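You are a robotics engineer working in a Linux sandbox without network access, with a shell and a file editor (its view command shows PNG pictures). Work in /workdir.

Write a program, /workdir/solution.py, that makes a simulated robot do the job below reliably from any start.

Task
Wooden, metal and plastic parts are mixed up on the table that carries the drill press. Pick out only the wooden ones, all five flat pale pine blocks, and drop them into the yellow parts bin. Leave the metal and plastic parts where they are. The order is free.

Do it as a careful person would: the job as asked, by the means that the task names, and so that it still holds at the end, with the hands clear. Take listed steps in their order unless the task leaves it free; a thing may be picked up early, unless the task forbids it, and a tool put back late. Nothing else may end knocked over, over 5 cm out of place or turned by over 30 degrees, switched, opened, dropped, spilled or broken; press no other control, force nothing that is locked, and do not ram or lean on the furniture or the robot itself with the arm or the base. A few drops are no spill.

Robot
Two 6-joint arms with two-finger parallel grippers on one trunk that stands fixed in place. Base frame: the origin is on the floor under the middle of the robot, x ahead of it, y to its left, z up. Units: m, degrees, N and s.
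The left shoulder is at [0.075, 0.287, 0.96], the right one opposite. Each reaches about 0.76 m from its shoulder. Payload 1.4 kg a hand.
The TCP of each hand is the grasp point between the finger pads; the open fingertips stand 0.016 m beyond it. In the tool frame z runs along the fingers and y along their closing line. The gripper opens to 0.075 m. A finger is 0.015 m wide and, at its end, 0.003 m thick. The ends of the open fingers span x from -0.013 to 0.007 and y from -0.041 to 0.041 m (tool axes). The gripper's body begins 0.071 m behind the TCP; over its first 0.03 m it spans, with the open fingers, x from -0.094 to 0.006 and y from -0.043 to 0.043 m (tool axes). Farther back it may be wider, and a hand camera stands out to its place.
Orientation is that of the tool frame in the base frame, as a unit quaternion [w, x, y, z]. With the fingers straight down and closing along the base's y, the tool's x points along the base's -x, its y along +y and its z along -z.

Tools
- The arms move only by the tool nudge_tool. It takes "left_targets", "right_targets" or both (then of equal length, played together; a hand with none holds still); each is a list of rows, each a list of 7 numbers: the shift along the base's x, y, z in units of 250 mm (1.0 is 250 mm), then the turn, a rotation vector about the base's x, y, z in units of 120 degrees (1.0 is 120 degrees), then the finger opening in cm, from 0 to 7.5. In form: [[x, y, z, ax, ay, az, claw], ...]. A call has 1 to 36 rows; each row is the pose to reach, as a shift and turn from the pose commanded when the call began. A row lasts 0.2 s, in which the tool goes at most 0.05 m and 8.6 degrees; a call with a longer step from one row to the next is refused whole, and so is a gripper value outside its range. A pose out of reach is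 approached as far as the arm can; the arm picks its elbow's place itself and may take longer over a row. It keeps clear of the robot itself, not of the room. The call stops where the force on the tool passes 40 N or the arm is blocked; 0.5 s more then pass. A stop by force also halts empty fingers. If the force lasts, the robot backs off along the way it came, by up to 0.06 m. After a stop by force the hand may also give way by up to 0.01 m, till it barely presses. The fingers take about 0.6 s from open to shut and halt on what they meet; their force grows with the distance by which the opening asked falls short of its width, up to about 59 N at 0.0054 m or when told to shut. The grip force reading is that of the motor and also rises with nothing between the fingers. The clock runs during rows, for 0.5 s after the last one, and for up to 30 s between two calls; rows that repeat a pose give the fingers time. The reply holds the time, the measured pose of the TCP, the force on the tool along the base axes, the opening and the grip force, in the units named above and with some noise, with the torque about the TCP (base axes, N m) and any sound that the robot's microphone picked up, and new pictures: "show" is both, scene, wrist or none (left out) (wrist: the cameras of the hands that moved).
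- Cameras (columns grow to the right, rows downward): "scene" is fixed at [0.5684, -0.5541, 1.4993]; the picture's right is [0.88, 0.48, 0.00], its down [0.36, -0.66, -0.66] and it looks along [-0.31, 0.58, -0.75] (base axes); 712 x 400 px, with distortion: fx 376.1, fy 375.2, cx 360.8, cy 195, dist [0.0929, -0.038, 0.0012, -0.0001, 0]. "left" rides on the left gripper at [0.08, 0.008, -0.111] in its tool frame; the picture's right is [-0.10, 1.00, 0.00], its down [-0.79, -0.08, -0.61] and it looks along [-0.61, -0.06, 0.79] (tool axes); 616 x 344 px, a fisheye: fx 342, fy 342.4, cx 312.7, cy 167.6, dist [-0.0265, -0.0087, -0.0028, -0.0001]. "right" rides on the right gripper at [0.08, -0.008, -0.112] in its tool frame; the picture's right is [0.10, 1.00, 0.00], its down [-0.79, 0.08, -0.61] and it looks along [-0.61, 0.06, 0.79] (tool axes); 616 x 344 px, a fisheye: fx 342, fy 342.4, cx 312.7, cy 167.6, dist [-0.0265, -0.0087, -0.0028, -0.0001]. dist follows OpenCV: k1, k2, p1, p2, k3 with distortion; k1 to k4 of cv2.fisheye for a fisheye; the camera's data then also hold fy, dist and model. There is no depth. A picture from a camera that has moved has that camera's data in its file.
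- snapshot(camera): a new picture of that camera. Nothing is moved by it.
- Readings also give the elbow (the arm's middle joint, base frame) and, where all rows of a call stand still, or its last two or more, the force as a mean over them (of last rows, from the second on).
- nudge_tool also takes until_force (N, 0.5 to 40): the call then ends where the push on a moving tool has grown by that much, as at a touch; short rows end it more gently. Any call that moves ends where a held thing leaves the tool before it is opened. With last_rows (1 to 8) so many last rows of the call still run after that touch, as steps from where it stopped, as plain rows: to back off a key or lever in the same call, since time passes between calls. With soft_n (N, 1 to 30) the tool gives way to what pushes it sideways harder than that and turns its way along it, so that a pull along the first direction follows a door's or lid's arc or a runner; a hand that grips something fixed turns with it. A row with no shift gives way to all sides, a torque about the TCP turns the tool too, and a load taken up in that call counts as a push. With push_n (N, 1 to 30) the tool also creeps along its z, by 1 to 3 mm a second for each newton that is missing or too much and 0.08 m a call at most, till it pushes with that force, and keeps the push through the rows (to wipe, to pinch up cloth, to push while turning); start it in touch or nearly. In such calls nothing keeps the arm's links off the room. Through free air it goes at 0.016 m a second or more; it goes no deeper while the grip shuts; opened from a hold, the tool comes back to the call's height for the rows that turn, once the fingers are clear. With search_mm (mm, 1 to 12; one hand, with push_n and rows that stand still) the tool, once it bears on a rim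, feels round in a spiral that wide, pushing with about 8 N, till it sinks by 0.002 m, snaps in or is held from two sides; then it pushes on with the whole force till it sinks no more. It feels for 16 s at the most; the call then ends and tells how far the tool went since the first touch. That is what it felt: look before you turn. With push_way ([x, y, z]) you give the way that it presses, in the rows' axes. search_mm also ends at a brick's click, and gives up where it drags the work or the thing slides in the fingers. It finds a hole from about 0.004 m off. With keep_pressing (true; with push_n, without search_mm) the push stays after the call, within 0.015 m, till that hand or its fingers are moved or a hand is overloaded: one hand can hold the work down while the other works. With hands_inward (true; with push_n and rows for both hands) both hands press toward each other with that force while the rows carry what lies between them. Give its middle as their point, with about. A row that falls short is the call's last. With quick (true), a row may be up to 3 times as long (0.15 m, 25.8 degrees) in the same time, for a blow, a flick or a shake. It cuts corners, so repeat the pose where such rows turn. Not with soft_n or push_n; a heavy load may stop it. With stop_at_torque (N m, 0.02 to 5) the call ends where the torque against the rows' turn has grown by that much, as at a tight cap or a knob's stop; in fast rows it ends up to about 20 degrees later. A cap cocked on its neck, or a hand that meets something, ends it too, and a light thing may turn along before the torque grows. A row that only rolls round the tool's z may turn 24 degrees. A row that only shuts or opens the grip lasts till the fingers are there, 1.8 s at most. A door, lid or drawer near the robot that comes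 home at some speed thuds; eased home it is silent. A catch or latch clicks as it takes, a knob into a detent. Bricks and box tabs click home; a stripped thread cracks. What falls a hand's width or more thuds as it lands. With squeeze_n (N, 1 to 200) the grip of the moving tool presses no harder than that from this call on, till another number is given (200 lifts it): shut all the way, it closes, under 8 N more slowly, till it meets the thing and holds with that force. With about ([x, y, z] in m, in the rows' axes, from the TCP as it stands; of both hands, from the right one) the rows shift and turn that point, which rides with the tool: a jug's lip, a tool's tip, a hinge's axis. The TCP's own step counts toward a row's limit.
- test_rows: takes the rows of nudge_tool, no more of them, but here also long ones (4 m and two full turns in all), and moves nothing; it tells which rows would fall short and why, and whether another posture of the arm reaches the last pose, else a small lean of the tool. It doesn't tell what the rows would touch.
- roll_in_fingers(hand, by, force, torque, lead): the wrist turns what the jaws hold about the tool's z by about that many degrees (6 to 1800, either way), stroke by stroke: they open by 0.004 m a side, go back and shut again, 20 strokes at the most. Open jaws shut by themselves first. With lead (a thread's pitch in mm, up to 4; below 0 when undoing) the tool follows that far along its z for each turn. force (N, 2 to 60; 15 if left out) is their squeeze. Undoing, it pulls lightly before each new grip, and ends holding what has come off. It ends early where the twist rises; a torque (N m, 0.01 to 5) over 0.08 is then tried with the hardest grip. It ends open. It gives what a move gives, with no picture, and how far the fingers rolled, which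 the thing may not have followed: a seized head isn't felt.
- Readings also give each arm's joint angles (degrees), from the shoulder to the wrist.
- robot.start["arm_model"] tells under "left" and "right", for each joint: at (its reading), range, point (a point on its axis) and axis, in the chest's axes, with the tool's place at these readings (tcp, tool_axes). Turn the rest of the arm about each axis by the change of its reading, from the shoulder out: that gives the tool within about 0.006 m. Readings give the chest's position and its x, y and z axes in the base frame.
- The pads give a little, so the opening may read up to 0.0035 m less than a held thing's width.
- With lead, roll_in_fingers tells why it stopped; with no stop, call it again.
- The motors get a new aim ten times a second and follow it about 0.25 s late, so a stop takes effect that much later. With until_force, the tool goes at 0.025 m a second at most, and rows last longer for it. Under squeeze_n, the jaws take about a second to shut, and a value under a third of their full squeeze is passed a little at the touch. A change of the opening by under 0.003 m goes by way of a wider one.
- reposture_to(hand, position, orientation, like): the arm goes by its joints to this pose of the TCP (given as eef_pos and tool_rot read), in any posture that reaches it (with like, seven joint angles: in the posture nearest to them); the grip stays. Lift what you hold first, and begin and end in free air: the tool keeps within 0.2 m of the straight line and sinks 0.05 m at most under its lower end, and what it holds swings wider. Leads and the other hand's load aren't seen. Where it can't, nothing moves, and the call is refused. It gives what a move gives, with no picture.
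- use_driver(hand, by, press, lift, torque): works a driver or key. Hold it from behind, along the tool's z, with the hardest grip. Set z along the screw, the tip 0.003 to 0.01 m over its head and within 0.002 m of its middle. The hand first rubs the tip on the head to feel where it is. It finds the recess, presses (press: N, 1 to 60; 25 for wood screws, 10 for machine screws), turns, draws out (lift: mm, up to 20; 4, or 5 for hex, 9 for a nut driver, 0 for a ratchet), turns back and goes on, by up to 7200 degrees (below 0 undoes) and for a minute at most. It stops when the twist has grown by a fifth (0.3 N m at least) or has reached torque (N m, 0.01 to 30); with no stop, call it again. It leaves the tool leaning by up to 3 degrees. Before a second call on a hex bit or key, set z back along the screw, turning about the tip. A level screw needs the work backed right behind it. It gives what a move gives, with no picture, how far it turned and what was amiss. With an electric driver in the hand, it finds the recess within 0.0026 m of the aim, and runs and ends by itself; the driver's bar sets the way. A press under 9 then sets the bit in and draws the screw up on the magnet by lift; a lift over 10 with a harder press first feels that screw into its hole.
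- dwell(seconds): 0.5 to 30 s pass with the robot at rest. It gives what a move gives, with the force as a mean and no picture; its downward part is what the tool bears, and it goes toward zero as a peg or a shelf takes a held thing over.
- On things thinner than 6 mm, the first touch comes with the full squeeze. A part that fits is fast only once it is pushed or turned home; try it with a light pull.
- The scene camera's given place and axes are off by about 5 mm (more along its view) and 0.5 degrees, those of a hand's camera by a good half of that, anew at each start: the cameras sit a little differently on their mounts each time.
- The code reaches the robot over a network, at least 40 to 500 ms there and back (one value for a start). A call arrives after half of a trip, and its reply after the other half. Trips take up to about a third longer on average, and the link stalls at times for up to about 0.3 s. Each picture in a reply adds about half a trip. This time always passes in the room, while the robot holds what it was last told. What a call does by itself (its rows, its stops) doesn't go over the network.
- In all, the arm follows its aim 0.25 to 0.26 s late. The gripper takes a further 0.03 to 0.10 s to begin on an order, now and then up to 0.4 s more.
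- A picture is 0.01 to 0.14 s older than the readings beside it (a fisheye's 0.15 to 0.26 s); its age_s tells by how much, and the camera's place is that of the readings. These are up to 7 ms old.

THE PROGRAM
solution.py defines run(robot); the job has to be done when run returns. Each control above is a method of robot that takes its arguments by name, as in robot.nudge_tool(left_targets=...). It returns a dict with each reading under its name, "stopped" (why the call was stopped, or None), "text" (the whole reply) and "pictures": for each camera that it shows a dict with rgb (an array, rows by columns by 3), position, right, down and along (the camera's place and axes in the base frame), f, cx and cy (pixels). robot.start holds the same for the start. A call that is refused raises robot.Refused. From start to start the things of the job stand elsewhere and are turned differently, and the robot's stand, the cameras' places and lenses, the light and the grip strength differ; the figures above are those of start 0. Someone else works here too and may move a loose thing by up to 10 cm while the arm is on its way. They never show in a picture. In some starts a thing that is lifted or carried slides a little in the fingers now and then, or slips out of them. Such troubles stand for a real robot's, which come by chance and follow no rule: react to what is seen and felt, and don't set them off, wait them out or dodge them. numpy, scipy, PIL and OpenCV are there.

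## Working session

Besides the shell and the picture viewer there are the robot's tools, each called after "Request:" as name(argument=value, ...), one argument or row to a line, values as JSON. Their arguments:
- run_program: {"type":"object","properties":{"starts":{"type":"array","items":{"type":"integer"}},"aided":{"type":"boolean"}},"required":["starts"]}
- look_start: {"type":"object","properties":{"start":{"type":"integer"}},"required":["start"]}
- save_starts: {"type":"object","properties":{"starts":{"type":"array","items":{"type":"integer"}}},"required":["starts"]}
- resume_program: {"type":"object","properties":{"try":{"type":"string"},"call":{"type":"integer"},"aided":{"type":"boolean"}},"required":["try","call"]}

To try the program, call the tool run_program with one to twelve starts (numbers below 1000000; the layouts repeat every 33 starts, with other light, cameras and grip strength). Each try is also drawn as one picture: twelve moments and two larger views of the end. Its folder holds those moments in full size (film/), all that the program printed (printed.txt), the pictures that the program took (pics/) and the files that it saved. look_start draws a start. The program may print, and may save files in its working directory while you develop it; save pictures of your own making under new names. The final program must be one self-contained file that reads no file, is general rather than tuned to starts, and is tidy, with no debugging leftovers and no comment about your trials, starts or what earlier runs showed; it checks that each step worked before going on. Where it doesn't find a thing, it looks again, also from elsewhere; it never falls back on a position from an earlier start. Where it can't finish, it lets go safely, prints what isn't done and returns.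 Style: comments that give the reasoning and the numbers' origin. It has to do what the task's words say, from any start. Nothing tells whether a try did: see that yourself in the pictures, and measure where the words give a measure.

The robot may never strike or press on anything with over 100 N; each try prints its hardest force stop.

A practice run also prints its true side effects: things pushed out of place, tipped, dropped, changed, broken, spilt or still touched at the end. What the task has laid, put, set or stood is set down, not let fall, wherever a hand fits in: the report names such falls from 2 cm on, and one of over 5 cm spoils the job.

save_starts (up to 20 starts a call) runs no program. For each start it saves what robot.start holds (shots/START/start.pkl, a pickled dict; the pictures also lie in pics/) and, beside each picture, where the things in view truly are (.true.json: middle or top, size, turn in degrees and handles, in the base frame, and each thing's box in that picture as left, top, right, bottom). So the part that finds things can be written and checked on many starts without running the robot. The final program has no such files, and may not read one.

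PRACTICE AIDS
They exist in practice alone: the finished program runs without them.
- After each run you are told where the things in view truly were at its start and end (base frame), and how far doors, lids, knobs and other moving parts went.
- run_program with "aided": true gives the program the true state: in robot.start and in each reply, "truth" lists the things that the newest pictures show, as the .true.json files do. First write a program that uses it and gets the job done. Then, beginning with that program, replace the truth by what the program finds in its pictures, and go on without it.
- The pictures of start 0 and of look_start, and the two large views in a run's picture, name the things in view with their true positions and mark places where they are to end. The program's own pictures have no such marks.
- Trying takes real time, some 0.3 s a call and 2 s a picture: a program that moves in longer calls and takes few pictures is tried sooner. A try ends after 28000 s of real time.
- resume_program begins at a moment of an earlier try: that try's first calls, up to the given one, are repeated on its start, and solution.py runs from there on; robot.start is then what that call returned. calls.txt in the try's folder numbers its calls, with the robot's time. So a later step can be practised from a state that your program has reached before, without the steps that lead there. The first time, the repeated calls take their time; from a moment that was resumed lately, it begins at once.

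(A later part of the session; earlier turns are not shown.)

```bash
cd /workdir && cat src/d_arm.py
```

```text
# ------------------------------------------------------------------- the arms

FINGERS_DOWN = turn(y=180)
FINGERTIP = 0.016  # beyond the TCP
LET_GO = 0.010     # how much wider than a block the fingers open to let it go


def tool_poses(numbers):
    """Poses from rows of x, y, z, yaw, roll and pitch.

    With all angles 0 the fingers point down. The pitch is about their closing
    line; below zero, the fingertips lead and the wrist stays nearer the robot.
    """
    numbers = np.asarray(numbers, float)
    rows = numbers.reshape(-1, 6)
    poses = np.tile(np.eye(4), (len(rows), 1, 1))
    poses[:, :3, :3] = Rotation.from_euler("ZXY", rows[:, 3:], degrees=True).as_matrix()
    poses[:, :3, 3] = rows[:, :3]
    return (poses @ FINGERS_DOWN).reshape(numbers.shape[:-1] + (4, 4))


def tool_numbers(pose):
    angles = Rotation.from_matrix((pose @ FINGERS_DOWN)[:3, :3]).as_euler("ZXY", degrees=True)
    return np.r_[pose[:3, 3], angles]


def hand_spheres(opening, held=None):
    """The hand, with a block held at that pose, as rows of x, y, z, radius (tool frame).

    A finger is a triangular plate, straight at the back and slanting forward,
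    that thickens from 3 mm at its tip to 23.5 mm at its root.
    """
    rows = []
    for z in np.linspace(FINGERTIP, -0.062, 9):
        front = np.interp(z, [-0.049, -0.040, -0.025, 0.005, 0.016],
                          [-0.095, -0.068, -0.046, -0.019, -0.007])
        outer = opening / 2 + np.interp(z, [-0.053, 0.016], [0.0235, 0.003])
        rows += [(x, side * outer, z, 0) for side in (-1, 1)
                 for x in np.linspace(front, 0.007, 2 + int((0.007 - front) / 0.018))]
    rows += [(x, y, -0.078, 0.012) for x in (-0.082, -0.056, -0.03, -0.005)
             for y in (-0.032, 0, 0.032)]                              # slides
    rows += [(-0.044, 0, z, 0.033) for z in (-0.11, -0.145, -0.18)]     # motors
    rows += [(0.02, 0, -0.116, 0.01), (0.05, 0, -0.116, 0.01), (0.086, 0, -0.119, 0.022)]  # camera
    if held is not None:
        rows += [(*point, 0) for point in apply(held, np.r_[BLOCK.corners, BLOCK.points[::4]])]
    return np.array(rows)


def distance_to_boxes(points, boxes):
    """Distance of each point from the nearest of the boxes (pose, size); negative inside."""
    flat = points.reshape(-1, 3).T.astype(np.float32)
    nearest = np.ones(flat.shape[1], np.float32)
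    for pose, size in boxes:
        inverse = np.linalg.inv(pose).astype(np.float32)
        beyond = np.abs(inverse[:3, :3] @ flat + inverse[:3, 3:]) - np.float32(size)[:, None] / 2
        outside = np.sqrt(np.square(np.maximum(beyond, 0)).sum(axis=0))
        nearest = np.minimum(nearest, outside + np.minimum(beyond.max(axis=0), 0))
    return nearest.reshape(points.shape[:-1])


class Linkage:
    """An arm's joints and wrist, worked out in closed form from the tool's pose.

    Joint 1 swings the arm's plane, joints 2 to 4 bend in it, and the axes of
    joints 5 and 6 meet in that plane at a point that is fixed in the tool.
    """

    def __init__(self, model, chest):
        used = [0, 1, 3, 4, 5, 6]  # the model lists a fixed third joint
        points = np.array(model["point"])[used] + chest
        axes = np.array(model["axis"])[used]
        tool = shift(*(np.array(model["tcp"]) + chest))
        tool[:3, :3] = np.array(model["tool_axes"]).T
        wrist = points[5] + axes[5] * ((points[4] - points[5]) @ axes[5])
        self.wrist = (wrist - tool[:3, 3]) @ tool[:3, :3]
        self.root = np.r_[points[0, :2], points[1, 2]]
        self.offset, self.upper, self.fore, self.drop = length(
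            np.diff([self.root, *points[1:4], wrist], axis=0))
        signs = np.sign(np.sum(axes * self.jacobian(tool)[3:].T, axis=1))
        travel = np.array(model["range"])[used] - np.array(model["at"])[used, None]
        self.limits = np.sort(self.solve(tool)[0][:, None] + signs[:, None] * travel, axis=1)

    def solve(self, poses):
        """Joint angles, by this class's own zeros, and the wrist's points and axes."""
        wrist = poses[..., :3, :3] @ self.wrist + poses[..., :3, 3]
        out = unit((wrist - self.root) * [1, 1, 0])
        across = np.cross([0, 0, 1], out)
        ahead = unit(np.cross(poses[..., :3, 2], across))
        up = np.cross(ahead, across)
        knuckle = wrist + self.drop * up
        shoulder = self.root + self.offset * out
        span = knuckle - shoulder
        cosine = (length(span) ** 2 - self.upper ** 2 - self.fore ** 2) / (2 * self.upper * self.fore)
        bend = np.arccos(np.clip(cosine, -1, 1))

        def angle(vector, sine_axis, cosine_axis):
            return np.arctan2(np.sum(vector * sine_axis, -1), np.sum(vector * cosine_axis, -1))

        lift = angle(span, out, [0, 0, 1]) - np.arctan2(self.fore * np.sin(bend),
                                                        self.upper + self.fore * np.cos(bend))
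        angles = [angle(out, [0, 1, 0], [1, 0, 0]), lift, bend,
                  np.pi + angle(up, out, [0, 0, 1]) - lift - bend,
                  angle(poses[..., :3, 2], across, -up),
                  angle(ahead, poses[..., :3, 1], -poses[..., :3, 0])]
        forearm = out * np.sin(lift + bend)[..., None] + np.cos(lift + bend)[..., None] * [0, 0, 1]
        return np.degrees(np.stack(angles, axis=-1)), dict(
            shoulder=shoulder, knuckle=knuckle, wrist=wrist, forearm=forearm, ahead=ahead,
            across=across, up=up, spare=self.upper + self.fore - length(span))

    def jacobian(self, pose):
        """The tool's shift and turn for one degree of each joint; a column a joint."""
        frame = self.solve(pose)[1]
        elbow = frame["knuckle"] - self.fore * frame["forearm"]
        points = [self.root, frame["shoulder"], elbow, frame["knuckle"], *[frame["wrist"]] * 2]
        axes = [[0, 0, 1], *[frame["across"]] * 3, frame["ahead"], pose[:3, 2]]
        return np.c_[np.radians(np.cross(axes, pose[:3, 3] - points)), axes].T

    def reach_left(self, poses, offsets):
        """How far the poses are from the arm's limits; a degree of a joint counts as 3 mm."""
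        angles, frame = self.solve(poses)
        low, high = self.limits.T + offsets
        return np.minimum(frame["spare"], 0.003 * np.minimum(angles - low, high - angles).min(axis=-1))

    def spheres(self, poses, hand):
        """Middles and radii of spheres that fill the hand, wrist and forearm at each pose."""
        frame = self.solve(poses)[1]
        # Joint 5's motor stands 0.1 m ahead of the wrist; over it sit its bracket and joint 4.
        wrist = np.array([[0.045, 0, 0, 0.040], [0.072, 0, 0, 0.043],
                          [0.045, 0.025, 0.035, 0.025], [0.045, -0.025, 0.035, 0.025],
                          [0, 0.015, self.drop, 0.042], [0, -0.015, self.drop, 0.042]])
        axes = np.stack([frame["ahead"], frame["across"], frame["up"]], axis=-2)
        back = np.array([[0.06], [0.12]])
        centres = np.concatenate([
            apply(poses, hand[:, :3]), frame["wrist"][..., None, :] + wrist[:, :3] @ axes,
            frame["knuckle"][..., None, :] - back * frame["forearm"][..., None, :]], axis=-2)
        return centres, np.r_[hand[:, 3], wrist[:, 3], 0.04, 0.04]


def lowest_point(poses, hand):
    return (apply(poses, hand[:, :3])[..., 2] - hand[:, 3]).min(axis=-1)


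def squared_up(held):
    """The pose, in the tool frame, that a block takes as the pads shut on it."""
    across = held[:3, np.abs(held[1, :3]).argmax()]
    return moved(held, np.r_[0, -held[1, 3], 0, np.degrees(np.cross(across, across.round()))])


def shortfall(value, wanted):
    """A cost that is 0 where the value is as wanted, and 1 where it is down to zero."""
    return np.maximum(0, 1 - value / wanted) ** 2


class Setback(Exception):
    """A step did not work; the job goes on from what is seen next."""


class ReadingError:
    """How a hand's true pose differs from the one that is read.

    Most of it comes from a fixed offset in each joint, found by least squares
    over all looks. What the last look leaves over is trusted near that look only.
    """
    AT_FIRST = spreads(0.006, 0.006, 3, 3)     # "some millimetres and 2 to 6 degrees"
    LEFT_OVER = spreads(0.004, 0.004, 0.8, 0.8)  # from sag and play, which no offset explains

    def __init__(self, linkage, pose):
        self.linkage, self.sums = linkage, np.eye(6, 7) / 3 ** 2
        self.learn(pose, pose, self.AT_FIRST)

    def learn(self, read, true, spread):
        error, jacobian = difference(true, read), self.linkage.jacobian(read)
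        self.sums += jacobian.T / spread ** 2 @ np.c_[jacobian, error]
        self.covariance = np.linalg.inv(self.sums[:, :6])
        self.offsets = self.covariance @ self.sums[:, 6]
        self.last, self.remainder = read, error - jacobian @ self.offsets

    def nearness(self, read):
        return np.exp(-length(difference(read, self.last) / np.repeat([0.15, 60], 3)) ** 2)

    def at(self, read):
        return self.linkage.jacobian(read) @ self.offsets + self.nearness(read) * self.remainder

    def spread(self, read):
        jacobian = self.linkage.jacobian(read)
        return np.sqrt(np.diag(jacobian @ self.covariance @ jacobian.T)
                       + (1 - 0.8 * self.nearness(read)) * self.LEFT_OVER ** 2)


class Arm:
    """One arm with its camera. Poses are true ones, as far as the pictures tell."""

    def __init__(self, robot, side):
        self.robot, self.side, self.reply = robot, side, robot.start
        self.linkage = Linkage(robot.start["arm_model"][side],
                               np.array(robot.start["chest position"]))
        self.error = ReadingError(self.linkage, self.read_pose)
        self.command, self.opening = self.read_pose, FULL_OPENING
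        self.held = None  # the held block's pose in the tool frame
        picture = robot.start["pictures"][side]
        self.tint = table_tint(picture["rgb"])
        self.given_mount = np.linalg.inv(self.read_pose) @ camera_pose(picture)
        self.mount, self.mount_support = self.given_mount, 0

    @property
    def read_pose(self):
        pose = shift(*self.reply[self.side + "_eef_pos"])
        pose[:3, :3] = Rotation.from_quat(np.roll(self.reply[self.side + "_tool_rot"], -1)).as_matrix()
        return pose

    @property
    def pose(self):
        return moved(self.read_pose, self.error.at(self.read_pose))

    @property
    def width(self):
        return self.reply[self.side + "_width"]

    @property
    def hand(self):
        return hand_spheres(max(self.width, self.opening), self.held)

    def as_read(self, pose):
        return moved(pose, -self.error.at(moved(pose, -self.error.at(pose))))

    def reach_left(self, poses):
        return self.linkage.reach_left(poses, self.error.offsets)

    def room_left(self, poses, boxes, hand):
        """The least gap between the boxes and the arm at each pose."""
        centres, radii = self.linkage.spheres(poses, hand)
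        return (distance_to_boxes(centres, boxes) - radii).min(axis=-1)

    def box(self):
        """A box round the hand and wrist as they stand, for the other arm to keep out of."""
        centres, radii = self.linkage.spheres(self.pose, self.hand)
        return box_between(np.eye(4), (centres.T - radii).min(axis=1), (centres.T + radii).max(axis=1))

    def view(self, picture=None):
        """A view through the hand's camera, taken now unless the picture is given."""
        if picture is None:
            picture = self.robot.snapshot(camera=self.side)["pictures"][self.side]
        if self.width > FULL_OPENING - 0.0006:
            self.calibrate(picture)
        view = View(picture, self.tint, np.eye(4), self.error.spread(self.read_pose),
                    self.mount, self.width)
        if self.held is not None:
            # Between the pads a block can slide two ways, and turn about their closing line.
            block = Thing(BLOCK, self.held, np.array([0.008, 0.001, 0.004, 1, 8, 1]))
            fit([view], [block], 0.012)
            self.held = block.pose
            view.hidden |= grown(view.silhouette(block.corners()), 12)
        view.pose = view.prior = self.pose
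        return view

    def calibrate(self, picture):
        """Find how the camera sits on the hand (about 3 mm off) from the fingers' outline."""
        view = View(picture, self.tint, self.given_mount, spreads(0.003, 0.003, 0.3, 0.3))
        fingers = Thing(FingerOutline(), np.eye(4), spreads())
        fit([view], [fingers], 0.007, move_views=True)
        if (score := support([view], fingers)) > self.mount_support:
            self.mount, self.mount_support = view.pose, score

    def learn(self, view, things):
        """Take the hand's true pose from a fitted view; the more it shows, the more it counts."""
        shown = np.clip(sum(support([view], thing, things) for thing in things), 0.01, 1)
        self.error.learn(self.read_pose, view.pose, self.error.LEFT_OVER / np.sqrt(shown))

    def send(self, commands):
        """Play commanded poses, one a row. Raises Setback where the arm is held up."""
        for done in range(0, len(commands), 36):
            part = commands[done:done + 36]
            rows = [[*(difference(pose, self.command) / np.repeat([0.25, 120], 3)).tolist(),
                     100 * float(self.opening)] for pose in part]
            try:
                self.reply = self.robot.nudge_tool(**{self.side + "_targets": rows})
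            except self.robot.Refused as refusal:
                raise Setback(str(refusal)) from refusal
            self.command = part[-1]
            if self.reply["stopped"]:
                self.command = self.read_pose
                raise Setback(self.reply["stopped"])

    def move(self, *poses, step=0.03, keep_lag=False):
        """Go through the poses in straight lines, by step a row.

        Friction leaves the tool some millimetres behind its command. With
        keep_lag that lead stays, which makes a short move onward exact.
        """
        lead = difference(self.command, self.read_pose) * keep_lag
        corners = [self.command] + [moved(self.as_read(pose), lead) for pose in poses]
        commands = []
        for start, end in itertools.pairwise(map(tool_numbers, corners)):
            change = end - start
            rows = int(max(length(change[:3]) / step, np.abs(change[3:]).sum() / 7)) + 1
            # The repeated last row keeps the lagging arm from cutting the corner.
            commands += [*tool_poses(np.linspace(start, end, rows + 1)[1:]), tool_poses(end)]
        self.send(commands)

    def settle(self, pose):
        """Work off what friction leaves of the way to the pose."""
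        for _ in range(4):
            if near(pose, self.pose, 0.004, 2):
                return
            error = difference(pose, self.pose)
            if length(difference(self.command, self.read_pose)[:3] + error[:3]) > 0.04:
                raise Setback("the hand is held up short of its aim")
            self.send([moved(self.command, np.clip(0.9 * error, -4, 4))])

    def lower(self, pose, step):
        """Go down to the pose in steps, steering at each. Gives the height that is left.

        Friction holds the tool up to 15 mm over its command. If it stays higher it
        has met something, on which the soft joints then press with some 10 N.
        """
        start = self.pose
        count = int(abs(start[2, 3] - pose[2, 3]) / step) + 1
        for share in np.linspace(0, 1, count + 1)[1:]:
            self.move(moved(start, share * difference(pose, start)), keep_lag=True)
            if self.read_pose[2, 3] - self.command[2, 3] > 0.02:
                break
        return self.pose[2, 3] - pose[2, 3]

    def press(self):
        """Go on down till the tool no longer follows; the soft joints then press with some 5 N."""
        for _ in range(3):
            height = self.pose[2, 3]
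            self.send([raised(self.command, -0.007)])
            if height - self.pose[2, 3] < 0.0015:
                return
        raise Setback("the fingertips meet nothing")

    def drag(self, way):
        """Go this level way slowly, steering five times, and keep pressing down as before."""
        start = self.pose
        for share in (0.25, 0.5, 0.75, 1, 1):
            aim = shift(*share * way, self.pose[2, 3] - start[2, 3]) @ start
            self.move(aim, step=0.006, keep_lag=True)

    def set_fingers(self, opening):
        self.opening = min(opening, FULL_OPENING)
        self.send([self.command] * 2)

    def let_go(self, away):
        """Open by a little, which needs no room, and fully only at the pose away."""
        if not self.holds_block():
            raise Setback("a block has slipped out")
        self.held = None
        self.set_fingers(self.width + LET_GO)
        self.move(away, step=0.02)
        self.set_fingers(FULL_OPENING)

    def holds_block(self):
        """Whether the shut fingers stand a block's width or thickness apart."""
        return self.opening == 0 and np.abs(self.width - BLOCK_SIZE[1:]).min() < 0.006
```

```bash
cd /workdir && cat src/e_plan.py
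```

```text
# ------------------------------------------------------------------- planning

PAD = np.array([-0.003, 0, 0.009])  # the middle of what the pads cover of a flat block's side
TIP_CLEARANCE = 0.002  # over the table, in a grip
HOVER = 0.036          # over a grip: the fingertips then clear the block by 19 mm
SLIDE_LOSS = 0.014     # how much less a slid block moves than the yielding arm reads
STACK_PLACES = (-0.053, 0.046)  # along the bin, from its middle: two blocks end to end
DECK = box_between(np.eye(4), (-0.2, -0.45, 0), (0.19, 0.45, 0.87))  # the robot's own
BARRED = 1000          # the least cost of a path that cannot be taken


def combinations(*values):
    """One array for each argument; together they hold every combination of the values."""
    return np.array(list(itertools.product(*values))).T


def poses_with(point, places, yaw, roll, pitch):
    """Tool poses at these angles that bring a point of the tool frame to the places."""
    poses = tool_poses(np.column_stack(np.broadcast_arrays(0, 0, 0, yaw, roll, pitch)))
    poses[:, :3, 3] = places - poses[:, :3, :3] @ point
    return poses


def cheapest(options, costs):
    """The least cost and its option. The cost is infinite if none will do."""
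    if len(costs) == 0:
        return np.inf, None
    return np.min(costs), options[np.argmin(costs)]


class Planner:
    """Chooses poses and paths for one arm by trying many against the workplace.

    A pose that costs under 1 is an easy one; from 2 on it is tight.
    """

    def __init__(self, arm, other_arm, place):
        self.arm, self.other_arm, self.place = arm, other_arm, place
        self.failures = []  # tool poses at which a step has failed

    def costs(self, stages, hand, without=None):
        """For each option, what its tightest stage lacks in reach and room.

        Poses are kept 20 mm clear of things and 40 mm inside the arm's reach if that
        can be had. With under 3 and 8 mm, about the arm's error, they are ruled out.
        A first stage like one that has failed costs more, so another way is tried.
        """
        stages = np.array(stages)
        reach = self.arm.reach_left(stages).min(axis=0)
        room = np.zeros(len(reach))
        room[reach > 0.008] = self.arm.room_left(
            stages[:, reach > 0.008], self.place.boxes(without) + [DECK], hand).min(axis=0)
        costs = 2 * shortfall(reach, 0.04) + 2 * shortfall(room, 0.02)
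        for failed in self.failures:
            costs += (apart(stages[0], failed) < 0.03) & (stages[0, :, :3, 0] @ failed[:3, 0] > 0.97)
        return np.where(room > 0.003, costs, np.inf)

    def grip(self, pose, without, thorough=True):
        """Cost and pose of the best grip across the width or thickness of a block at pose.

        The hand may lean sideways by 7 degrees to get away from something; the
        higher fingertip then still covers 9 mm of a flat block's side.
        """
        hand = hand_spheres(FULL_OPENING)
        choices = ((24, 12, 0, -12, -24, -36), (-0.022, 0, 0.022), (-7, 0, 7)) if thorough else (
            (0, -12, -24, -36), (0,), (0,))
        side, pitch, offset, lean = combinations((-1, 1), *choices)
        x, y, z = np.outer(min(pose[:3, 1], pose[:3, 2], key=lambda axis: abs(axis[2])), side)
        poses = poses_with(PAD, pose[:3, 3] + np.outer(offset, pose[:3, 0]),
                           np.degrees(np.arctan2(-x, y)), np.degrees(np.arcsin(z)) + lean, pitch)
        poses = raised(poses, np.maximum(0, self.place.table + TIP_CLEARANCE - lowest_point(poses, hand)))
        costs = self.costs([poses, raised(poses, HOVER)], hand, without)
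        return cheapest(poses, costs + ((pitch + 12) / 45) ** 2 + (offset / 0.04) ** 2 + abs(lean) / 20)

    def lookout(self, pose):
        """A pose over and behind this one, from where the camera sees its surroundings."""
        up, back, inward = combinations((0.10, 0.075, 0.05), (0.02, 0), (0, 0.03, 0.06, 0.09))
        poses = pose @ [shift(x, 0, -z) for x, z in zip(back, up)]
        poses[:, 2, 3] = pose[2, 3] + up
        poses[:, :2, 3] += np.outer(inward, unit(self.arm.linkage.root[:2] - pose[:2, 3]))
        costs = self.costs(np.linspace(poses, raised(pose, HOVER), 4, endpoint=False), self.arm.hand)
        cost, best = cheapest(poses, costs + 5 * (inward - up - back))
        return best if cost < np.inf else raised(pose, HOVER)

    def overlook(self, pose):
        """A pose from where the camera looks steeply down on the table at and around this place."""
        spot = np.r_[pose[:2, 3], self.place.table]
        x, y, z, yaw, pitch = combinations(np.arange(-0.18, 0.07, 0.04), (-0.08, -0.04, 0, 0.04, 0.08),
                                           (0.14, 0.18), (-40, 0, 40), (-10, 5, 20))
        poses = poses_with(np.zeros(3), spot + np.c_[x, y, z], yaw, 0, pitch)
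        cameras = poses @ self.arm.mount
        sight = unit(spot - cameras[:, :3, 3])
        # The fingers hide the picture's lower half, so the spot belongs 10 degrees over its middle.
        aim = cameras[:, :3, :3] @ turn(x=10)[:3, 2]
        costs = self.costs([poses], self.arm.hand) + 30 * length(sight - aim) ** 2 + 4 * length(sight[:, :2]) ** 2
        cost, best = cheapest(poses, costs + (yaw / 100) ** 2)
        return best if cost < np.inf else self.arm.pose

    def over_rim(self, poses):
        """The poses lifted till the hand and its block clear the bin's rim by 25 mm."""
        clear = self.place.table + BIN_SIZE[2] + 0.025
        poses = raised(poses, np.maximum(0, clear - lowest_point(poses, self.arm.hand)))
        poses[..., :2, 3] += 0.3 * (self.place.bin.pose[:2, 3] - poses[..., :2, 3])
        return poses

    def release(self, heights):
        """Cost, pose and stack for letting the held block go in the bin.

        The lower stack is preferred, and else the one away from the low lip.
        """
        held, bin_pose = self.arm.held, self.place.bin.pose
        stack, inward, yaw, pitch, gap = combinations(
            (0, 1), (0, 0.008, 0.02, 0.035), (-12, 0, 12, 168, 180, 192),
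            np.arange(-42, 26, 6), (0.005, 0.014, 0.026, 0.04))
        along, height = np.where(stack, *np.array([STACK_PLACES, heights]).T[::-1, :, None])
        places = bin_pose[:3, 3] + np.outer(along - np.sign(along) * inward, bin_pose[:3, 0])
        poses = poses_with(held[:3, 3], places, heading(bin_pose) + yaw, 0, pitch)
        hand = hand_spheres(self.arm.width + LET_GO, held)
        floor = self.place.table + BIN_FLOOR
        poses = raised(poses, floor + np.minimum(height + gap, 0.07) - lowest_point(poses, hand))
        fall = (poses @ held)[:, 2, 3] - floor - height - BLOCK_SIZE[2] / 2
        costs = self.costs(np.linspace(poses, self.over_rim(poses), 3), hand, self.place.bin)
        costs += (fall / 0.04) ** 2 + inward / 0.008 + 3 * height / BLOCK_SIZE[2] + 1.5 * stack
        return *cheapest(poses, costs), int(stack[np.argmin(costs)])

    def hand_over(self, taker):
        """Cost and pose for laying the held block where the taker's arm can grip it best."""
        place, start = self.place, self.arm.pose @ self.arm.held
        spots = np.array([shift(x, y, place.table + BLOCK_SIZE[2] / 2 + 0.001)
                          for x, y in table_grid(0.02).reshape(-1, 2)])
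        spots = spots[place.inside_table(spots) > 0.035]
        spots = (spots[:, None] @ [turn(z=yaw) for yaw in range(0, 360, 20)]).reshape(-1, 4, 4)
        gaps = distance_to_boxes(apply(spots, BLOCK_CORE), place.boxes()).min(axis=1)
        spots = spots[gaps > 0.012]
        poses = spots @ np.linalg.inv(self.arm.held)
        costs = self.costs([poses, raised(poses, HOVER)], hand_spheres(FULL_OPENING, self.arm.held))
        costs += length(spots[:, :2, 0] - start[:2, 0]) ** 2 / 6
        costs += 2 * apart(spots, start) + shortfall(place.inside_table(spots), 0.07)
        best = np.inf, None
        for i in np.argsort(costs):
            if costs[i] < best[0]:
                cost = costs[i] + 2 * min(3, taker.grip(spots[i], None, thorough=False)[0])
                best = min(best, (cost, poses[i]), key=first)
        return best

    def slide(self, block, grip_cost):
        """Cost, pose on the block's top and way for sliding it to where it can be gripped.

        Only the pads at the very fingertips hold the wood better than the table
        does, so the hand leans by 15 degrees at most.
        """
        place, hand = self.place, hand_spheres(0)
        x, y, yaw, pitch = combinations((-0.028, 0, 0.028), (-0.013, 0, 0.013),
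                                        np.arange(-160, 161, 20), (-15, 0, 15))
        spots = apply(block.pose, np.c_[x, y, np.full(len(x), BLOCK_SIZE[2] / 2)])
        poses = poses_with([0, 0, FINGERTIP], spots, yaw, 0, pitch)
        touches = self.costs([poses, raised(poses, HOVER)], hand, block)
        touches += (pitch / 40) ** 2 + (yaw / 300) ** 2 + 5 * abs(x) + 10 * abs(y)
        poses, touches = poses[np.argsort(touches)[:40]], np.sort(touches)[:40]
        best = np.inf, None, None
        for distance, angle in itertools.product((0.02, 0.035, 0.05, 0.07), range(0, 360, 30)):
            way = distance * (block.pose @ turn(z=angle))[:2, 0]
            track = np.linspace(block.pose, shift(*way + SLIDE_LOSS / 2 * unit(way)) @ block.pose, 6)
            gaps = distance_to_boxes(apply(track, BLOCK_CORE), place.boxes(block)).min(axis=1)
            if gaps.min() > min(gaps[0] - 0.001, 0.007) and place.inside_table(track[-1]) > 0.025:
                cost, pose = cheapest(poses, touches + self.costs([shift(*way) @ poses], hand, block))
                cost += 10 * distance + shortfall(gaps[-1], 0.02)
                if cost < best[0]:
                    cost += grip_cost(shift(*way) @ block.pose, block)
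                    best = min(best, (cost, pose, way), key=first)
        return best

    def fall_risk(self, poses):
        """How much harm it would do if the held block slipped out at these tool poses.

        It is safest low over the bare table, away from things and from the table's edge.
        """
        blocks, place = poses @ self.arm.held, self.place
        height = blocks[..., 2, 3] - place.table
        gap = distance_to_boxes(raised(blocks, -height)[..., :3, 3], place.boxes(place.bin))
        return 30 * height * (1 + 2 * shortfall(gap, 0.05) + 4 * shortfall(place.inside_table(blocks), 0.04))

    def route_costs(self, routes):
        """The cost of each route, a list of tool numbers: its length, more so where it is tight."""
        arm = self.arm
        poses = tool_poses(np.linspace(routes[:, :-1], routes[:, 1:], 12, axis=2))
        boxes = self.place.boxes() + [DECK, self.other_arm.box(),
                                      box_between(np.eye(4), (0, -1, 0), (1, 1, self.place.table))]
        rate, costs = 1 if arm.held is None else 1 + self.fall_risk(poses), 0
        for margin in arm.room_left(poses, boxes, arm.hand), arm.reach_left(poses):
            rate = rate + 30 * shortfall(margin, 0.025)
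            # A hand that stands in a tight spot must be allowed to leave it.
            least, needed = margin.min(axis=(1, 2)), min(margin[0, 0, 0] - 0.002, 0)
            costs = costs + shortfall(least, 0.02) + (least < needed) * BARRED * (1 + needed - least)
        legs = length(np.diff(routes, axis=1) * np.repeat([1, 0.002], 3))
        return costs + np.sum(legs * rate.mean(axis=2), axis=1)

    def path(self, goal):
        """Poses that lead to the goal.

        The best of the plain routes (up and in toward the robot, across, down)
        is bettered by ever smaller random changes to its three corners.
        """
        height, lean, *inward = combinations(self.place.table + np.array([0, 0.08, 0.13, 0.18]),
                                             (0, -20), (0, 0.04, 0.1), (0, 0.04, 0.1))
        routes = np.tile(np.repeat([tool_numbers(self.arm.pose), tool_numbers(goal)], (3, 2), axis=0),
                         (len(height), 1, 1))
        bends = routes[:, 1::2]
        bends[..., 2] = np.maximum(bends[..., 2], height[:, None])
        bends[..., 5] += lean[:, None]
        bends[..., :2] += np.transpose(inward)[..., None] * unit(self.arm.linkage.root[:2] - bends[..., :2])
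        routes[:, 2] = bends.mean(axis=1)
        cost, route = cheapest(routes, self.route_costs(routes))
        chance = np.random.default_rng(0)
        for scale in np.geomspace(1, 0.3, 10 if cost > 1 else 0):
            changes = chance.normal(size=(40, 3, 6)) * (chance.random((40, 3, 6)) < 0.25)
            routes = route + scale * np.pad(changes, [(1, 0), (1, 1), (0, 0)]) * [0.03, 0.03, 0.03, 30, 0, 15]
            cost, route = cheapest(routes, self.route_costs(routes))
        if cost > BARRED:
            raise Setback("there is no free path")
        return tool_poses(route[1:][np.r_[length(np.diff(route, axis=0))[:3] > 1e-6, True]])
```

```bash
cd /workdir && cat src/f_job.py; cat dev/trace.py; cat build.sh tr.sh; cat dev/rep.py
```

```text
# -------------------------------------------------------------------- the job

MOST_STEPS = 70  # a block takes two to five steps; the rest is for setbacks
# For the left hand, mirrored for the right: x, y, height over the table, yaw and pitch.
# None reaches farther out than the hands do at the start, so they are safe before the press is seen.
REST = (0.27, 0.41, 0.30, 0, 0)
LOOKOUTS = [(0.33, 0.20, 0.28, -25, -28), (0.26, 0.12, 0.30, 0, 5), (0.28, 0.30, 0.28, -50, 0),
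            (0.26, 0.00, 0.30, -20, -10), (0.27, 0.27, 0.28, 0, 5)]


def station(arm, numbers, table):
    x, y, height, yaw, pitch = numbers
    side = np.sign(arm.linkage.root[1])
    return tool_poses([x, side * y, table + height, side * yaw, 0, pitch])


class Job:
    """Takes one step after another, each chosen from what has been seen last."""

    def __init__(self, robot):
        self.robot, self.place = robot, Workplace()
        self.arms = left, right = Arm(robot, "left"), Arm(robot, "right")
        self.plan = {left: Planner(left, right, self.place), right: Planner(right, left, self.place)}
        self.filler = None       # the arm nearer the bin
        self.stacks = [0, 0]     # how many blocks were laid at the bin's two places
        self.strays = 0          # how many more have fallen into the bin
        self.attempt = None      # the arm, tool pose and block of the step under way
        self.doubt = None        # an arm, and the place where it has lost track of a block
        self.disturbed = False   # whether a block may have come to rest other than flat
        self.surveyed = False    # whether the table was searched since a block was last handled

    @property
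    def in_bin(self):
        return sum(self.stacks) + self.strays

    @property
    def unaccounted(self):
        in_hand = sum(arm.held is not None for arm in self.arms)
        return BLOCK_COUNT - self.in_bin - in_hand - len(self.place.blocks)

    # Getting about

    def travel(self, arm, goal):
        """Go to the goal, with the other arm out of the way."""
        self.rest(self.plan[arm].other_arm)
        arm.move(*self.plan[arm].path(goal))

    def rest(self, arm):
        goal = station(arm, REST, self.place.table)
        if not near(goal, arm.pose, 0.04, 20):
            arm.move(*self.plan[arm].path(goal))

    def back_off(self, arm):
        """Bring a hand that a setback has left among things up into free air."""
        if arm.held is None and arm.opening == 0:
            arm.set_fingers(arm.width + LET_GO)
        if self.place.bin.depth(arm.pose[:3, 3] - [0, 0, FINGERTIP]) > 0:
            arm.move(self.plan[arm].over_rim(arm.pose))
        elif lowest_point(arm.pose, arm.hand) < self.place.table + 0.025:
            arm.move(raised(arm.pose, HOVER))
        if arm.held is None and arm.opening < FULL_OPENING:
            arm.set_fingers(FULL_OPENING)

    # Looking

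    def get_bearings(self):
        """Find the table and the bin with all three cameras, from other places too if need be."""
        pictures = self.robot.start["pictures"]
        level = min(arm.pose[2, 3] for arm in self.arms)
        for numbers in None, LOOKOUTS[0], LOOKOUTS[-1], REST:
            if numbers is not None:
                for arm in self.arms:
                    arm.move(station(arm, numbers, level - numbers[2]))
                pictures = self.robot.snapshot(camera="scene")["pictures"]
            scene = pictures["scene"]
            views = [arm.view(pictures.get(arm.side)) for arm in self.arms]
            views.append(View(scene, table_tint(scene["rgb"]), camera_pose(scene), SCENE_CAMERA))
            self.place.find_table(views)
            if self.place.bin is not None:
                self.place.update(views)
                for arm, view in zip(self.arms, views):
                    arm.learn(view, self.place.things)
                self.filler = min(self.arms, key=lambda arm: length(self.place.bin.local(arm.linkage.root)))
                return

    def look(self, arm):
        """Bring the workplace up to date with the arm's camera. Gives the view."""
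        view = arm.view()
        self.place.update([view], tumbled=self.disturbed and self.unaccounted > 0)
        arm.learn(view, self.place.things)
        return view

    def look_at(self, arm, block):
        """The block as the arm's camera shows it now."""
        self.look(arm)
        for seen in self.place.seen:
            if apart(seen.pose, block.pose) < SAME_PLACE[0]:
                return seen
        raise Setback("a block is no longer where it was")

    def survey(self):
        """Look from one place after another till the press and all the blocks are accounted for.

        When the table seems cleared, the first four looks, which cover it, are taken anyway.
        """
        self.surveyed = True
        for done, (numbers, arm) in enumerate(itertools.product(LOOKOUTS, self.arms[::-1]), 1):
            self.travel(arm, station(arm, numbers, self.place.table))
            self.look(arm)
            if self.place.press is not None and self.unaccounted <= 0 and (self.place.blocks or done >= 4):
                return

    def find_again(self):
        """Look for a block where it was last known to be, then in the bin, then all over."""
        (arm, pose), self.doubt = self.doubt, None
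        self.travel(arm, self.plan[arm].overlook(pose))
        self.look(arm)
        if self.unaccounted > 0:
            self.travel(self.filler, self.plan[self.filler].overlook(self.place.bin.pose))
            self.strays += self.place.has_fallen_into_bin(self.look(self.filler), pose) and self.unaccounted > 0
        if self.unaccounted > 0:
            self.survey()

    # Handling

    def pick(self, arm, block):
        """Look at the block from afar and from right above, grip it and lift it."""
        plan = self.plan[arm]
        grip = plan.grip(block.pose, block)[1]
        self.attempt = arm, grip, block
        self.travel(arm, plan.lookout(grip))
        for _ in range(5):
            before, block = block.pose, self.look_at(arm, block)
            grip = block.pose @ np.linalg.inv(before) @ grip
            if not near(before, block.pose, 0.008, 4) or arm.room_left(grip, self.place.boxes(block), arm.hand) < 0:
                cost, grip = plan.grip(block.pose, block)
                if cost == np.inf:
                    raise Setback("there is no room to grip a block")
            if near(raised(grip, HOVER), arm.pose, 0.008, 4):
                break
            self.travel(arm, raised(grip, HOVER))
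            arm.settle(raised(grip, HOVER))
        else:
            raise Setback("the hand does not come to rest over a block")
        self.attempt = arm, grip, block
        arm.lower(raised(grip, 0.02), 0.01)
        if arm.lower(grip, 0.008) > 0.007:
            raise Setback("a finger stands on something")
        arm.set_fingers(0)
        if not arm.holds_block():
            raise Setback("the fingers have missed a block")
        self.place.blocks.remove(block)
        arm.held, self.attempt = squared_up(np.linalg.inv(grip) @ block.pose), None
        arm.move(raised(grip, HOVER), step=0.015)
        self.look(arm)

    def slide(self, arm, block):
        """Set the shut fingertips on the block and draw it to where it can be gripped."""
        plan = self.plan[arm]
        pose = plan.slide(block, self.grip_cost)[1]
        self.attempt = arm, pose, block
        self.travel(arm, plan.lookout(pose))
        block = self.look_at(arm, block)
        cost, pose, way = plan.slide(block, self.grip_cost)
        if cost == np.inf:
            raise Setback("there is no room to slide a block")
        self.attempt = arm, pose, block
        arm.set_fingers(0)
        self.travel(arm, raised(pose, 0.025))
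        arm.settle(raised(pose, 0.025))
        arm.lower(raised(pose, 0.004), 0.01)
        arm.press()
        arm.drag(way + SLIDE_LOSS * unit(way))
        arm.move(raised(arm.pose, HOVER))
        before, block.pose = block.pose, shift(*way) @ block.pose
        self.travel(arm, plan.lookout(shift(*way) @ pose))
        arm.set_fingers(FULL_OPENING)
        if apart(self.look_at(arm, block).pose, before) < length(way) / 3:
            raise Setback("a block has not followed the fingers")

    def hand_over(self, arm):
        """Lay the held block down within the other arm's reach."""
        cost, pose = self.plan[arm].hand_over(self.plan[self.filler])
        if cost == np.inf:
            raise Setback("there is no free place on the table")
        self.attempt = arm, pose, None
        self.travel(arm, raised(pose, HOVER))
        arm.settle(raised(pose, HOVER))
        if arm.lower(pose, 0.01) > 0.01:
            raise Setback("something lies where a block was to go")
        block = Thing(BLOCK, pose @ arm.held, ON_TABLE)
        arm.let_go(raised(pose, HOVER))
        self.place.blocks.append(self.place.laid_flat(block.pose))
        self.attempt = arm, pose, block
        self.look_at(arm, block)

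    def store(self, arm):
        """Look at the bin from right above, lower the held block into it and let go."""
        plan = self.plan[arm]
        # A block that has fallen in may lie askew on either stack.
        heights = [(count + 1.5 * self.strays) * BLOCK_SIZE[2] for count in self.stacks]
        for looks in range(5):
            cost, release, stack = plan.release(heights)
            if cost == np.inf:
                raise Setback("there is no way into the bin")
            self.attempt, above = (arm, release, None), plan.over_rim(release)
            if looks and near(above, arm.pose, 0.025, 15):
                break
            self.travel(arm, above)
            self.look(arm)
        else:
            raise Setback("the hand does not come to rest over the bin")
        arm.settle(above)
        arm.lower(release, 0.02)
        if lowest_point(arm.pose, arm.hand) > self.place.table + BIN_SIZE[2] - 0.005:
            raise Setback("a block does not go into the bin")
        pose = arm.pose @ arm.held
        arm.let_go(above)
        self.stacks[stack] += 1
        if not self.place.lies_in_bin(self.look(arm), pose):
            self.stacks[stack] -= 1
            self.doubt = arm, pose
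            raise Setback("a block is not seen where it was let go")

    # Choosing

    def grip_cost(self, pose, block, arms=None):
        """What it costs to grip a block at this pose; 1 more if it has to be handed over."""
        return min(self.plan[arm].grip(pose, block)[0] + (arm is not self.filler) for arm in arms or self.arms)

    def best_handling(self):
        """Cost, step, arm and block. Those near the bin go first, which makes room for the rest."""
        best = np.inf, None, None, None
        for step, block, arm in itertools.product((self.pick, self.slide), self.place.blocks, self.arms):
            cost = 8 * apart(block.pose, self.place.bin.pose)
            if step == self.pick:
                cost += self.grip_cost(block.pose, block, [arm])
            elif cost + 1 < best[0]:
                cost += 1 + self.plan[arm].slide(block, self.grip_cost)[0]
            else:
                continue
            best = min(best, (cost, step, arm, block), key=first)
        return best

    def take_step(self):
        """Do what is due next. Gives False when nothing is left that can be done."""
        self.attempt = None
        for arm in self.arms:
            self.back_off(arm)
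        holder = next((arm for arm in self.arms if arm.held is not None), None)
        if holder is self.filler:
            self.store(holder)
        elif holder is not None:
            self.hand_over(holder)
        elif self.doubt is not None:
            self.find_again()
        elif self.place.press is not None and (best := self.best_handling())[0] < np.inf:
            _, step, arm, block = best
            self.surveyed = False
            step(arm, block)
        elif not self.surveyed:
            self.survey()
        else:
            return False
        return True

    def take_stock(self):
        """After a setback: note what has failed, and forget what is no longer sure."""
        self.disturbed = True
        for arm in self.arms:
            if arm.held is not None and not arm.holds_block():
                self.doubt, self.attempt, arm.held = (arm, arm.pose @ arm.held), None, None
        if self.attempt is not None:
            arm, pose, block = self.attempt
            self.plan[arm].failures.append(pose)
            if block is not None:
                self.place.blocks = [other for other in self.place.blocks if not collides(other.pose, [block])]
                self.doubt = (arm, block.pose) if self.unaccounted > 0 else None

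    def work(self):
        self.get_bearings()
        for _ in range(MOST_STEPS if self.filler is not None else 0):
            try:
                if not self.take_step():
                    return
            except Setback as reason:
                print(f"Setback: {reason}.")
                self.take_stock()

    def withdraw(self):
        """Lay down what is still held and take the hands away."""
        for arm in sorted(self.arms, key=lambda arm: arm.pose[2, 3]) if self.filler is not None else ():
            self.back_off(arm)
            if arm.held is not None:
                self.hand_over(arm)
            self.rest(arm)

    def report(self):
        if self.filler is None:
            return "Not done: the bin was not found, so no block was moved."
        if self.place.press is None:
            return "Not done: the drill press was not found, so it was not safe to reach for the blocks."
        if self.in_bin >= BLOCK_COUNT and not self.place.blocks:
            return "Done: all five blocks are in the bin."
        return (f"Not done: {self.in_bin} of the blocks are in the bin, {len(self.place.blocks)} still "
                f"on the table, and {max(0, self.unaccounted)} could not be found.")


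def run(robot):
    job = Job(robot)
    for stage in job.work, job.withdraw:
        try:
            stage()
        except Setback as reason:
            print(f"Given up: {reason}.")
    print(job.report())


import pickle, time, traceback
np.set_printoptions(precision=1, suppress=True, linewidth=220)
LOG, TXT, TRUTH = [], [], [None]
def _mm(pose): return (tool_numbers(pose) * [1e3, 1e3, 1e3, 1, 1, 1]).round().astype(int).tolist()
def _th(t): return (*(t.pose[:2, 3] * 1e3).round().astype(int).tolist(), round(heading(t.pose)), *([f"z{t.pose[2, 3] * 1e3:.0f}", *np.degrees(np.arcsin(t.pose[2, :2].clip(-1, 1))).round().astype(int).tolist()] if t.spread is TUMBLED else []))
def _wrap(cls, name, before=None, after=None):
    old = getattr(cls, name)
    def new(self, *a, **k):
        c = before(self, *a, **k) if before else None
        r = None
        try:
            r = old(self, *a, **k)
            return r
        finally:
            if after: after(self, c, r, *a, **k)
    setattr(cls, name, new)
def _sent(arm, c, res, commands, **k):
    r = arm.reply; s = arm.side
    TXT.append(" ".join(map(str, (f"  {r['time']:6.1f} {s[0]} n{len(commands):2d} at", _mm(arm.pose), "lag", (difference(arm.read_pose, commands[-1])[:3] * 1e3).round().astype(int).tolist(),
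          "F", r[s + "_contact_force"], "w", r[s + "_width"], r["stopped"] or "",
          {k: v for k, v in r.items() if not k.startswith(("left_", "right_", "chest", "left joints", "right joints")) and k not in ("stopped", "text", "time", "truth", "pictures")} or ""))))
def _view(v, picture, tint, pose, spread, mount=np.eye(4), opening=None): v.tint, v.opening = tint, opening
def _before_update(w, views, **k): return pickle.dumps({k: ([(t.pose) for t in x] if k in ("blocks", "seen") else x.pose if isinstance(x, Thing) else x) for k, x in vars(w).items()})
def _updated(w, state, seen, views, tumbled=False):
    seen = w.seen
    def lens(v): return {**v.lens, "rgb": cv2.imencode(".png", v.lens["rgb"])[1]}
    LOG.append(dict(state=state, tumbled=tumbled, truth=TRUTH[-1], after=_before_update(w, views), views=[dict(lens=lens(v), pose=v.pose, prior=v.prior, spread=v.spread, mount=v.mount, tint=v.tint, opening=v.opening, **getattr(v, "extra", {})) for v in views]))
    v = views[0]
    held = getattr(v, "extra", {}).get("held")
    TXT.append(f" look {len(LOG) - 1} corr {difference(v.pose, v.prior) * [1e3, 1e3, 1e3, 1, 1, 1]} seen {[_th(b) for b in seen or []]} kept {[_th(b) for b in w.blocks if b not in (seen or [])]} marks {[_th(b) for b in w.things[len(w.blocks):]]} parts {[(p[:2, 3] * 1e3).round().astype(int).tolist() for p, _ in w.parts if p[1, 3] < .25]}"
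               + ("" if held is None else f" held {held[:3, 3] * 1e3} {np.degrees(np.arctan(held[2, 0] / held[0, 0])):.0f}"))
def _armview(arm, c, v, *a):
    if v is not None: v.extra = dict(side=arm.side, read=arm.read_pose, held=arm.held, joints=arm.reply[arm.side + "_joint angles"], time=arm.reply["time"])
_wrap(Arm, "send", after=_sent); _wrap(View, "__init__", _view); _wrap(Workplace, "update", _before_update, _updated); _wrap(Arm, "view", after=_armview)
for _n in ("survey", "pick", "store", "hand_over", "slide", "find_again", "withdraw"):
    _wrap(Job, _n, lambda j, *a, _n=_n, **k: TXT.append(f"{_n.upper()} {[x.side if isinstance(x, Arm) else _th(x) if isinstance(x, Thing) else '' for x in a]}"))
_wrap(Setback, "__init__", lambda e, *a: TXT.append(f"SETBACK {a}"))
_run = run
_print, _said = print, set()
def print(*a):
    if a not in _said if all(isinstance(x, str) for x in a) else str(a) not in _said: _print(*a)
    _said.update([str(a)] + ([a] if all(isinstance(x, str) for x in a) else []))
def run(robot):
    class Spy:
        def __getattr__(s, n): return getattr(robot, n)
        def snapshot(s, **k):
            r = robot.snapshot(**k); TRUTH.append(r.get("truth")); return r
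    try:
        _run(Spy())
    finally:
        pickle.dump(LOG, open("log.pkl", "wb")); open("trace.txt", "w").write("\n".join(TXT) + "\n"); print("cpu", round(time.process_time()), "looks", len(LOG))
#!/bin/bash
cd /workdir; cat src/[a-f]_*.py > dev/sol.py
if [ "$1" = final ]; then cp dev/sol.py solution.py; else cat dev/sol.py dev/trace.py > solution.py; fi
python -c "import ast;ast.parse(open('solution.py').read())"; wc -l dev/sol.py
#!/bin/bash
# tr.sh start  -> compact trace
sed 's/, /,/g; s/ parts \[.*\]\]//; s/ parts \[\]//; s/; the commanded pose is now the measured one//; s/  */ /g' $(ls -d /workdir/runs/*start$1 | tail -1)/trace.txt
"""Replay logged looks through the present perception code."""
import pickle,glob,sys,cv2,numpy as np
from sol import *
from draw import sheet
_c={}
def log(run):
    if run not in _c:
        _c.clear(); _c[run]=pickle.load(open(sorted(glob.glob(f'/workdir/runs/*{run}/log.pkl'))[-1],'rb'))
    return _c[run]
def world(state):
    d=pickle.loads(state);w=Workplace()
    for k,x in d.items():
        if k in('blocks','seen'): x=[Thing(BLOCK,p,ON_TABLE) for p in x]
        elif k=='bin' and x is not None: x=Thing(BIN,x,KNOWN_PLACE)
        elif k=='press' and x is not None: x=Thing(PRESS_BASE,x,KNOWN_PLACE)
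        elif k=='parts': x=[(p,s) for p,s in x if abs(p[1,3])<.49 and .16<p[0,3]<.85]
        setattr(w,k,x)
    return w
def views(e,prior=True):
    V=[]
    for d in e['views']:
        lens={**d['lens'],'rgb':cv2.imdecode(d['lens']['rgb'],1)}
        v=View(lens,d['tint'],d['prior'],d['spread'],d['mount'],d['opening'])
        if d.get('held') is not None: v.hidden|=grown(v.silhouette(apply(v.pose@d['held'],BLOCK.corners)),12)
        if not prior: v.pose=d['pose']
        V.append(v)
    return V
def draw(v,w,k=1.,label=''):
    im=cv2.resize(v.lens['rgb'][...,::-1].copy(),None,fx=k,fy=k,interpolation=cv2.INTER_CUBIC);T=w.things
    for t in T:
        pts,n,e,_=v.find_edges(t,T,0.004)
        if not len(pts): continue
        m=v.misses(pts,n,e); ok=np.abs(m)<np.maximum(1.5,.0025*v.pixels_per_metre(pts))
        for p,o in zip(v.project(pts),ok): cv2.circle(im,tuple((((p+.5)*k-.5)*16).astype(int)),18,(0,200,0) if o else (255,0,255),-1,cv2.LINE_AA,4)
    for p,s in w.parts:
        q=v.project(apply(p,box_corners(s*[1,1,0])[[0,2,6,4]]))
        cv2.polylines(im,[(q*k).astype(np.int32)],True,(255,128,0),1,cv2.LINE_AA)
    cv2.putText(im,label,(5,im.shape[0]-8),0,.6,(255,255,255),2)
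    return im
def th(t): return (*(t.pose[:2,3]*1e3).round().astype(int).tolist(),round(heading(t.pose)), *([f"z{t.pose[2, 3] * 1e3:.0f}", *np.degrees(np.arcsin(t.pose[2, :2].clip(-1, 1))).round().astype(int).tolist()] if t.spread is TUMBLED else []))
if __name__=='__main__':
    # rep.py old|new run:k,k run:k
    ims=[]
    for a in sys.argv[2:]:
        run,ks=a.split(':')
        for k in map(int,ks.split(',')):
            e=log(run)[k]
            if sys.argv[1]=='new':
                w=world(e['state']);V=views(e);w.update(V,e.get('tumbled',False));seen=w.seen;print(run,k,[th(b) for b in seen],'kept',[th(b) for b in w.blocks if b not in seen],[th(b) for b in w.things[len(w.blocks):]])
            else: w=world(e['after']);V=views(e,False)
            ims+=[draw(v,w,1.,f'{run}:{k}') for v in V]
    sheet(ims,3 if len(ims)>4 else min(2,len(ims)))
```

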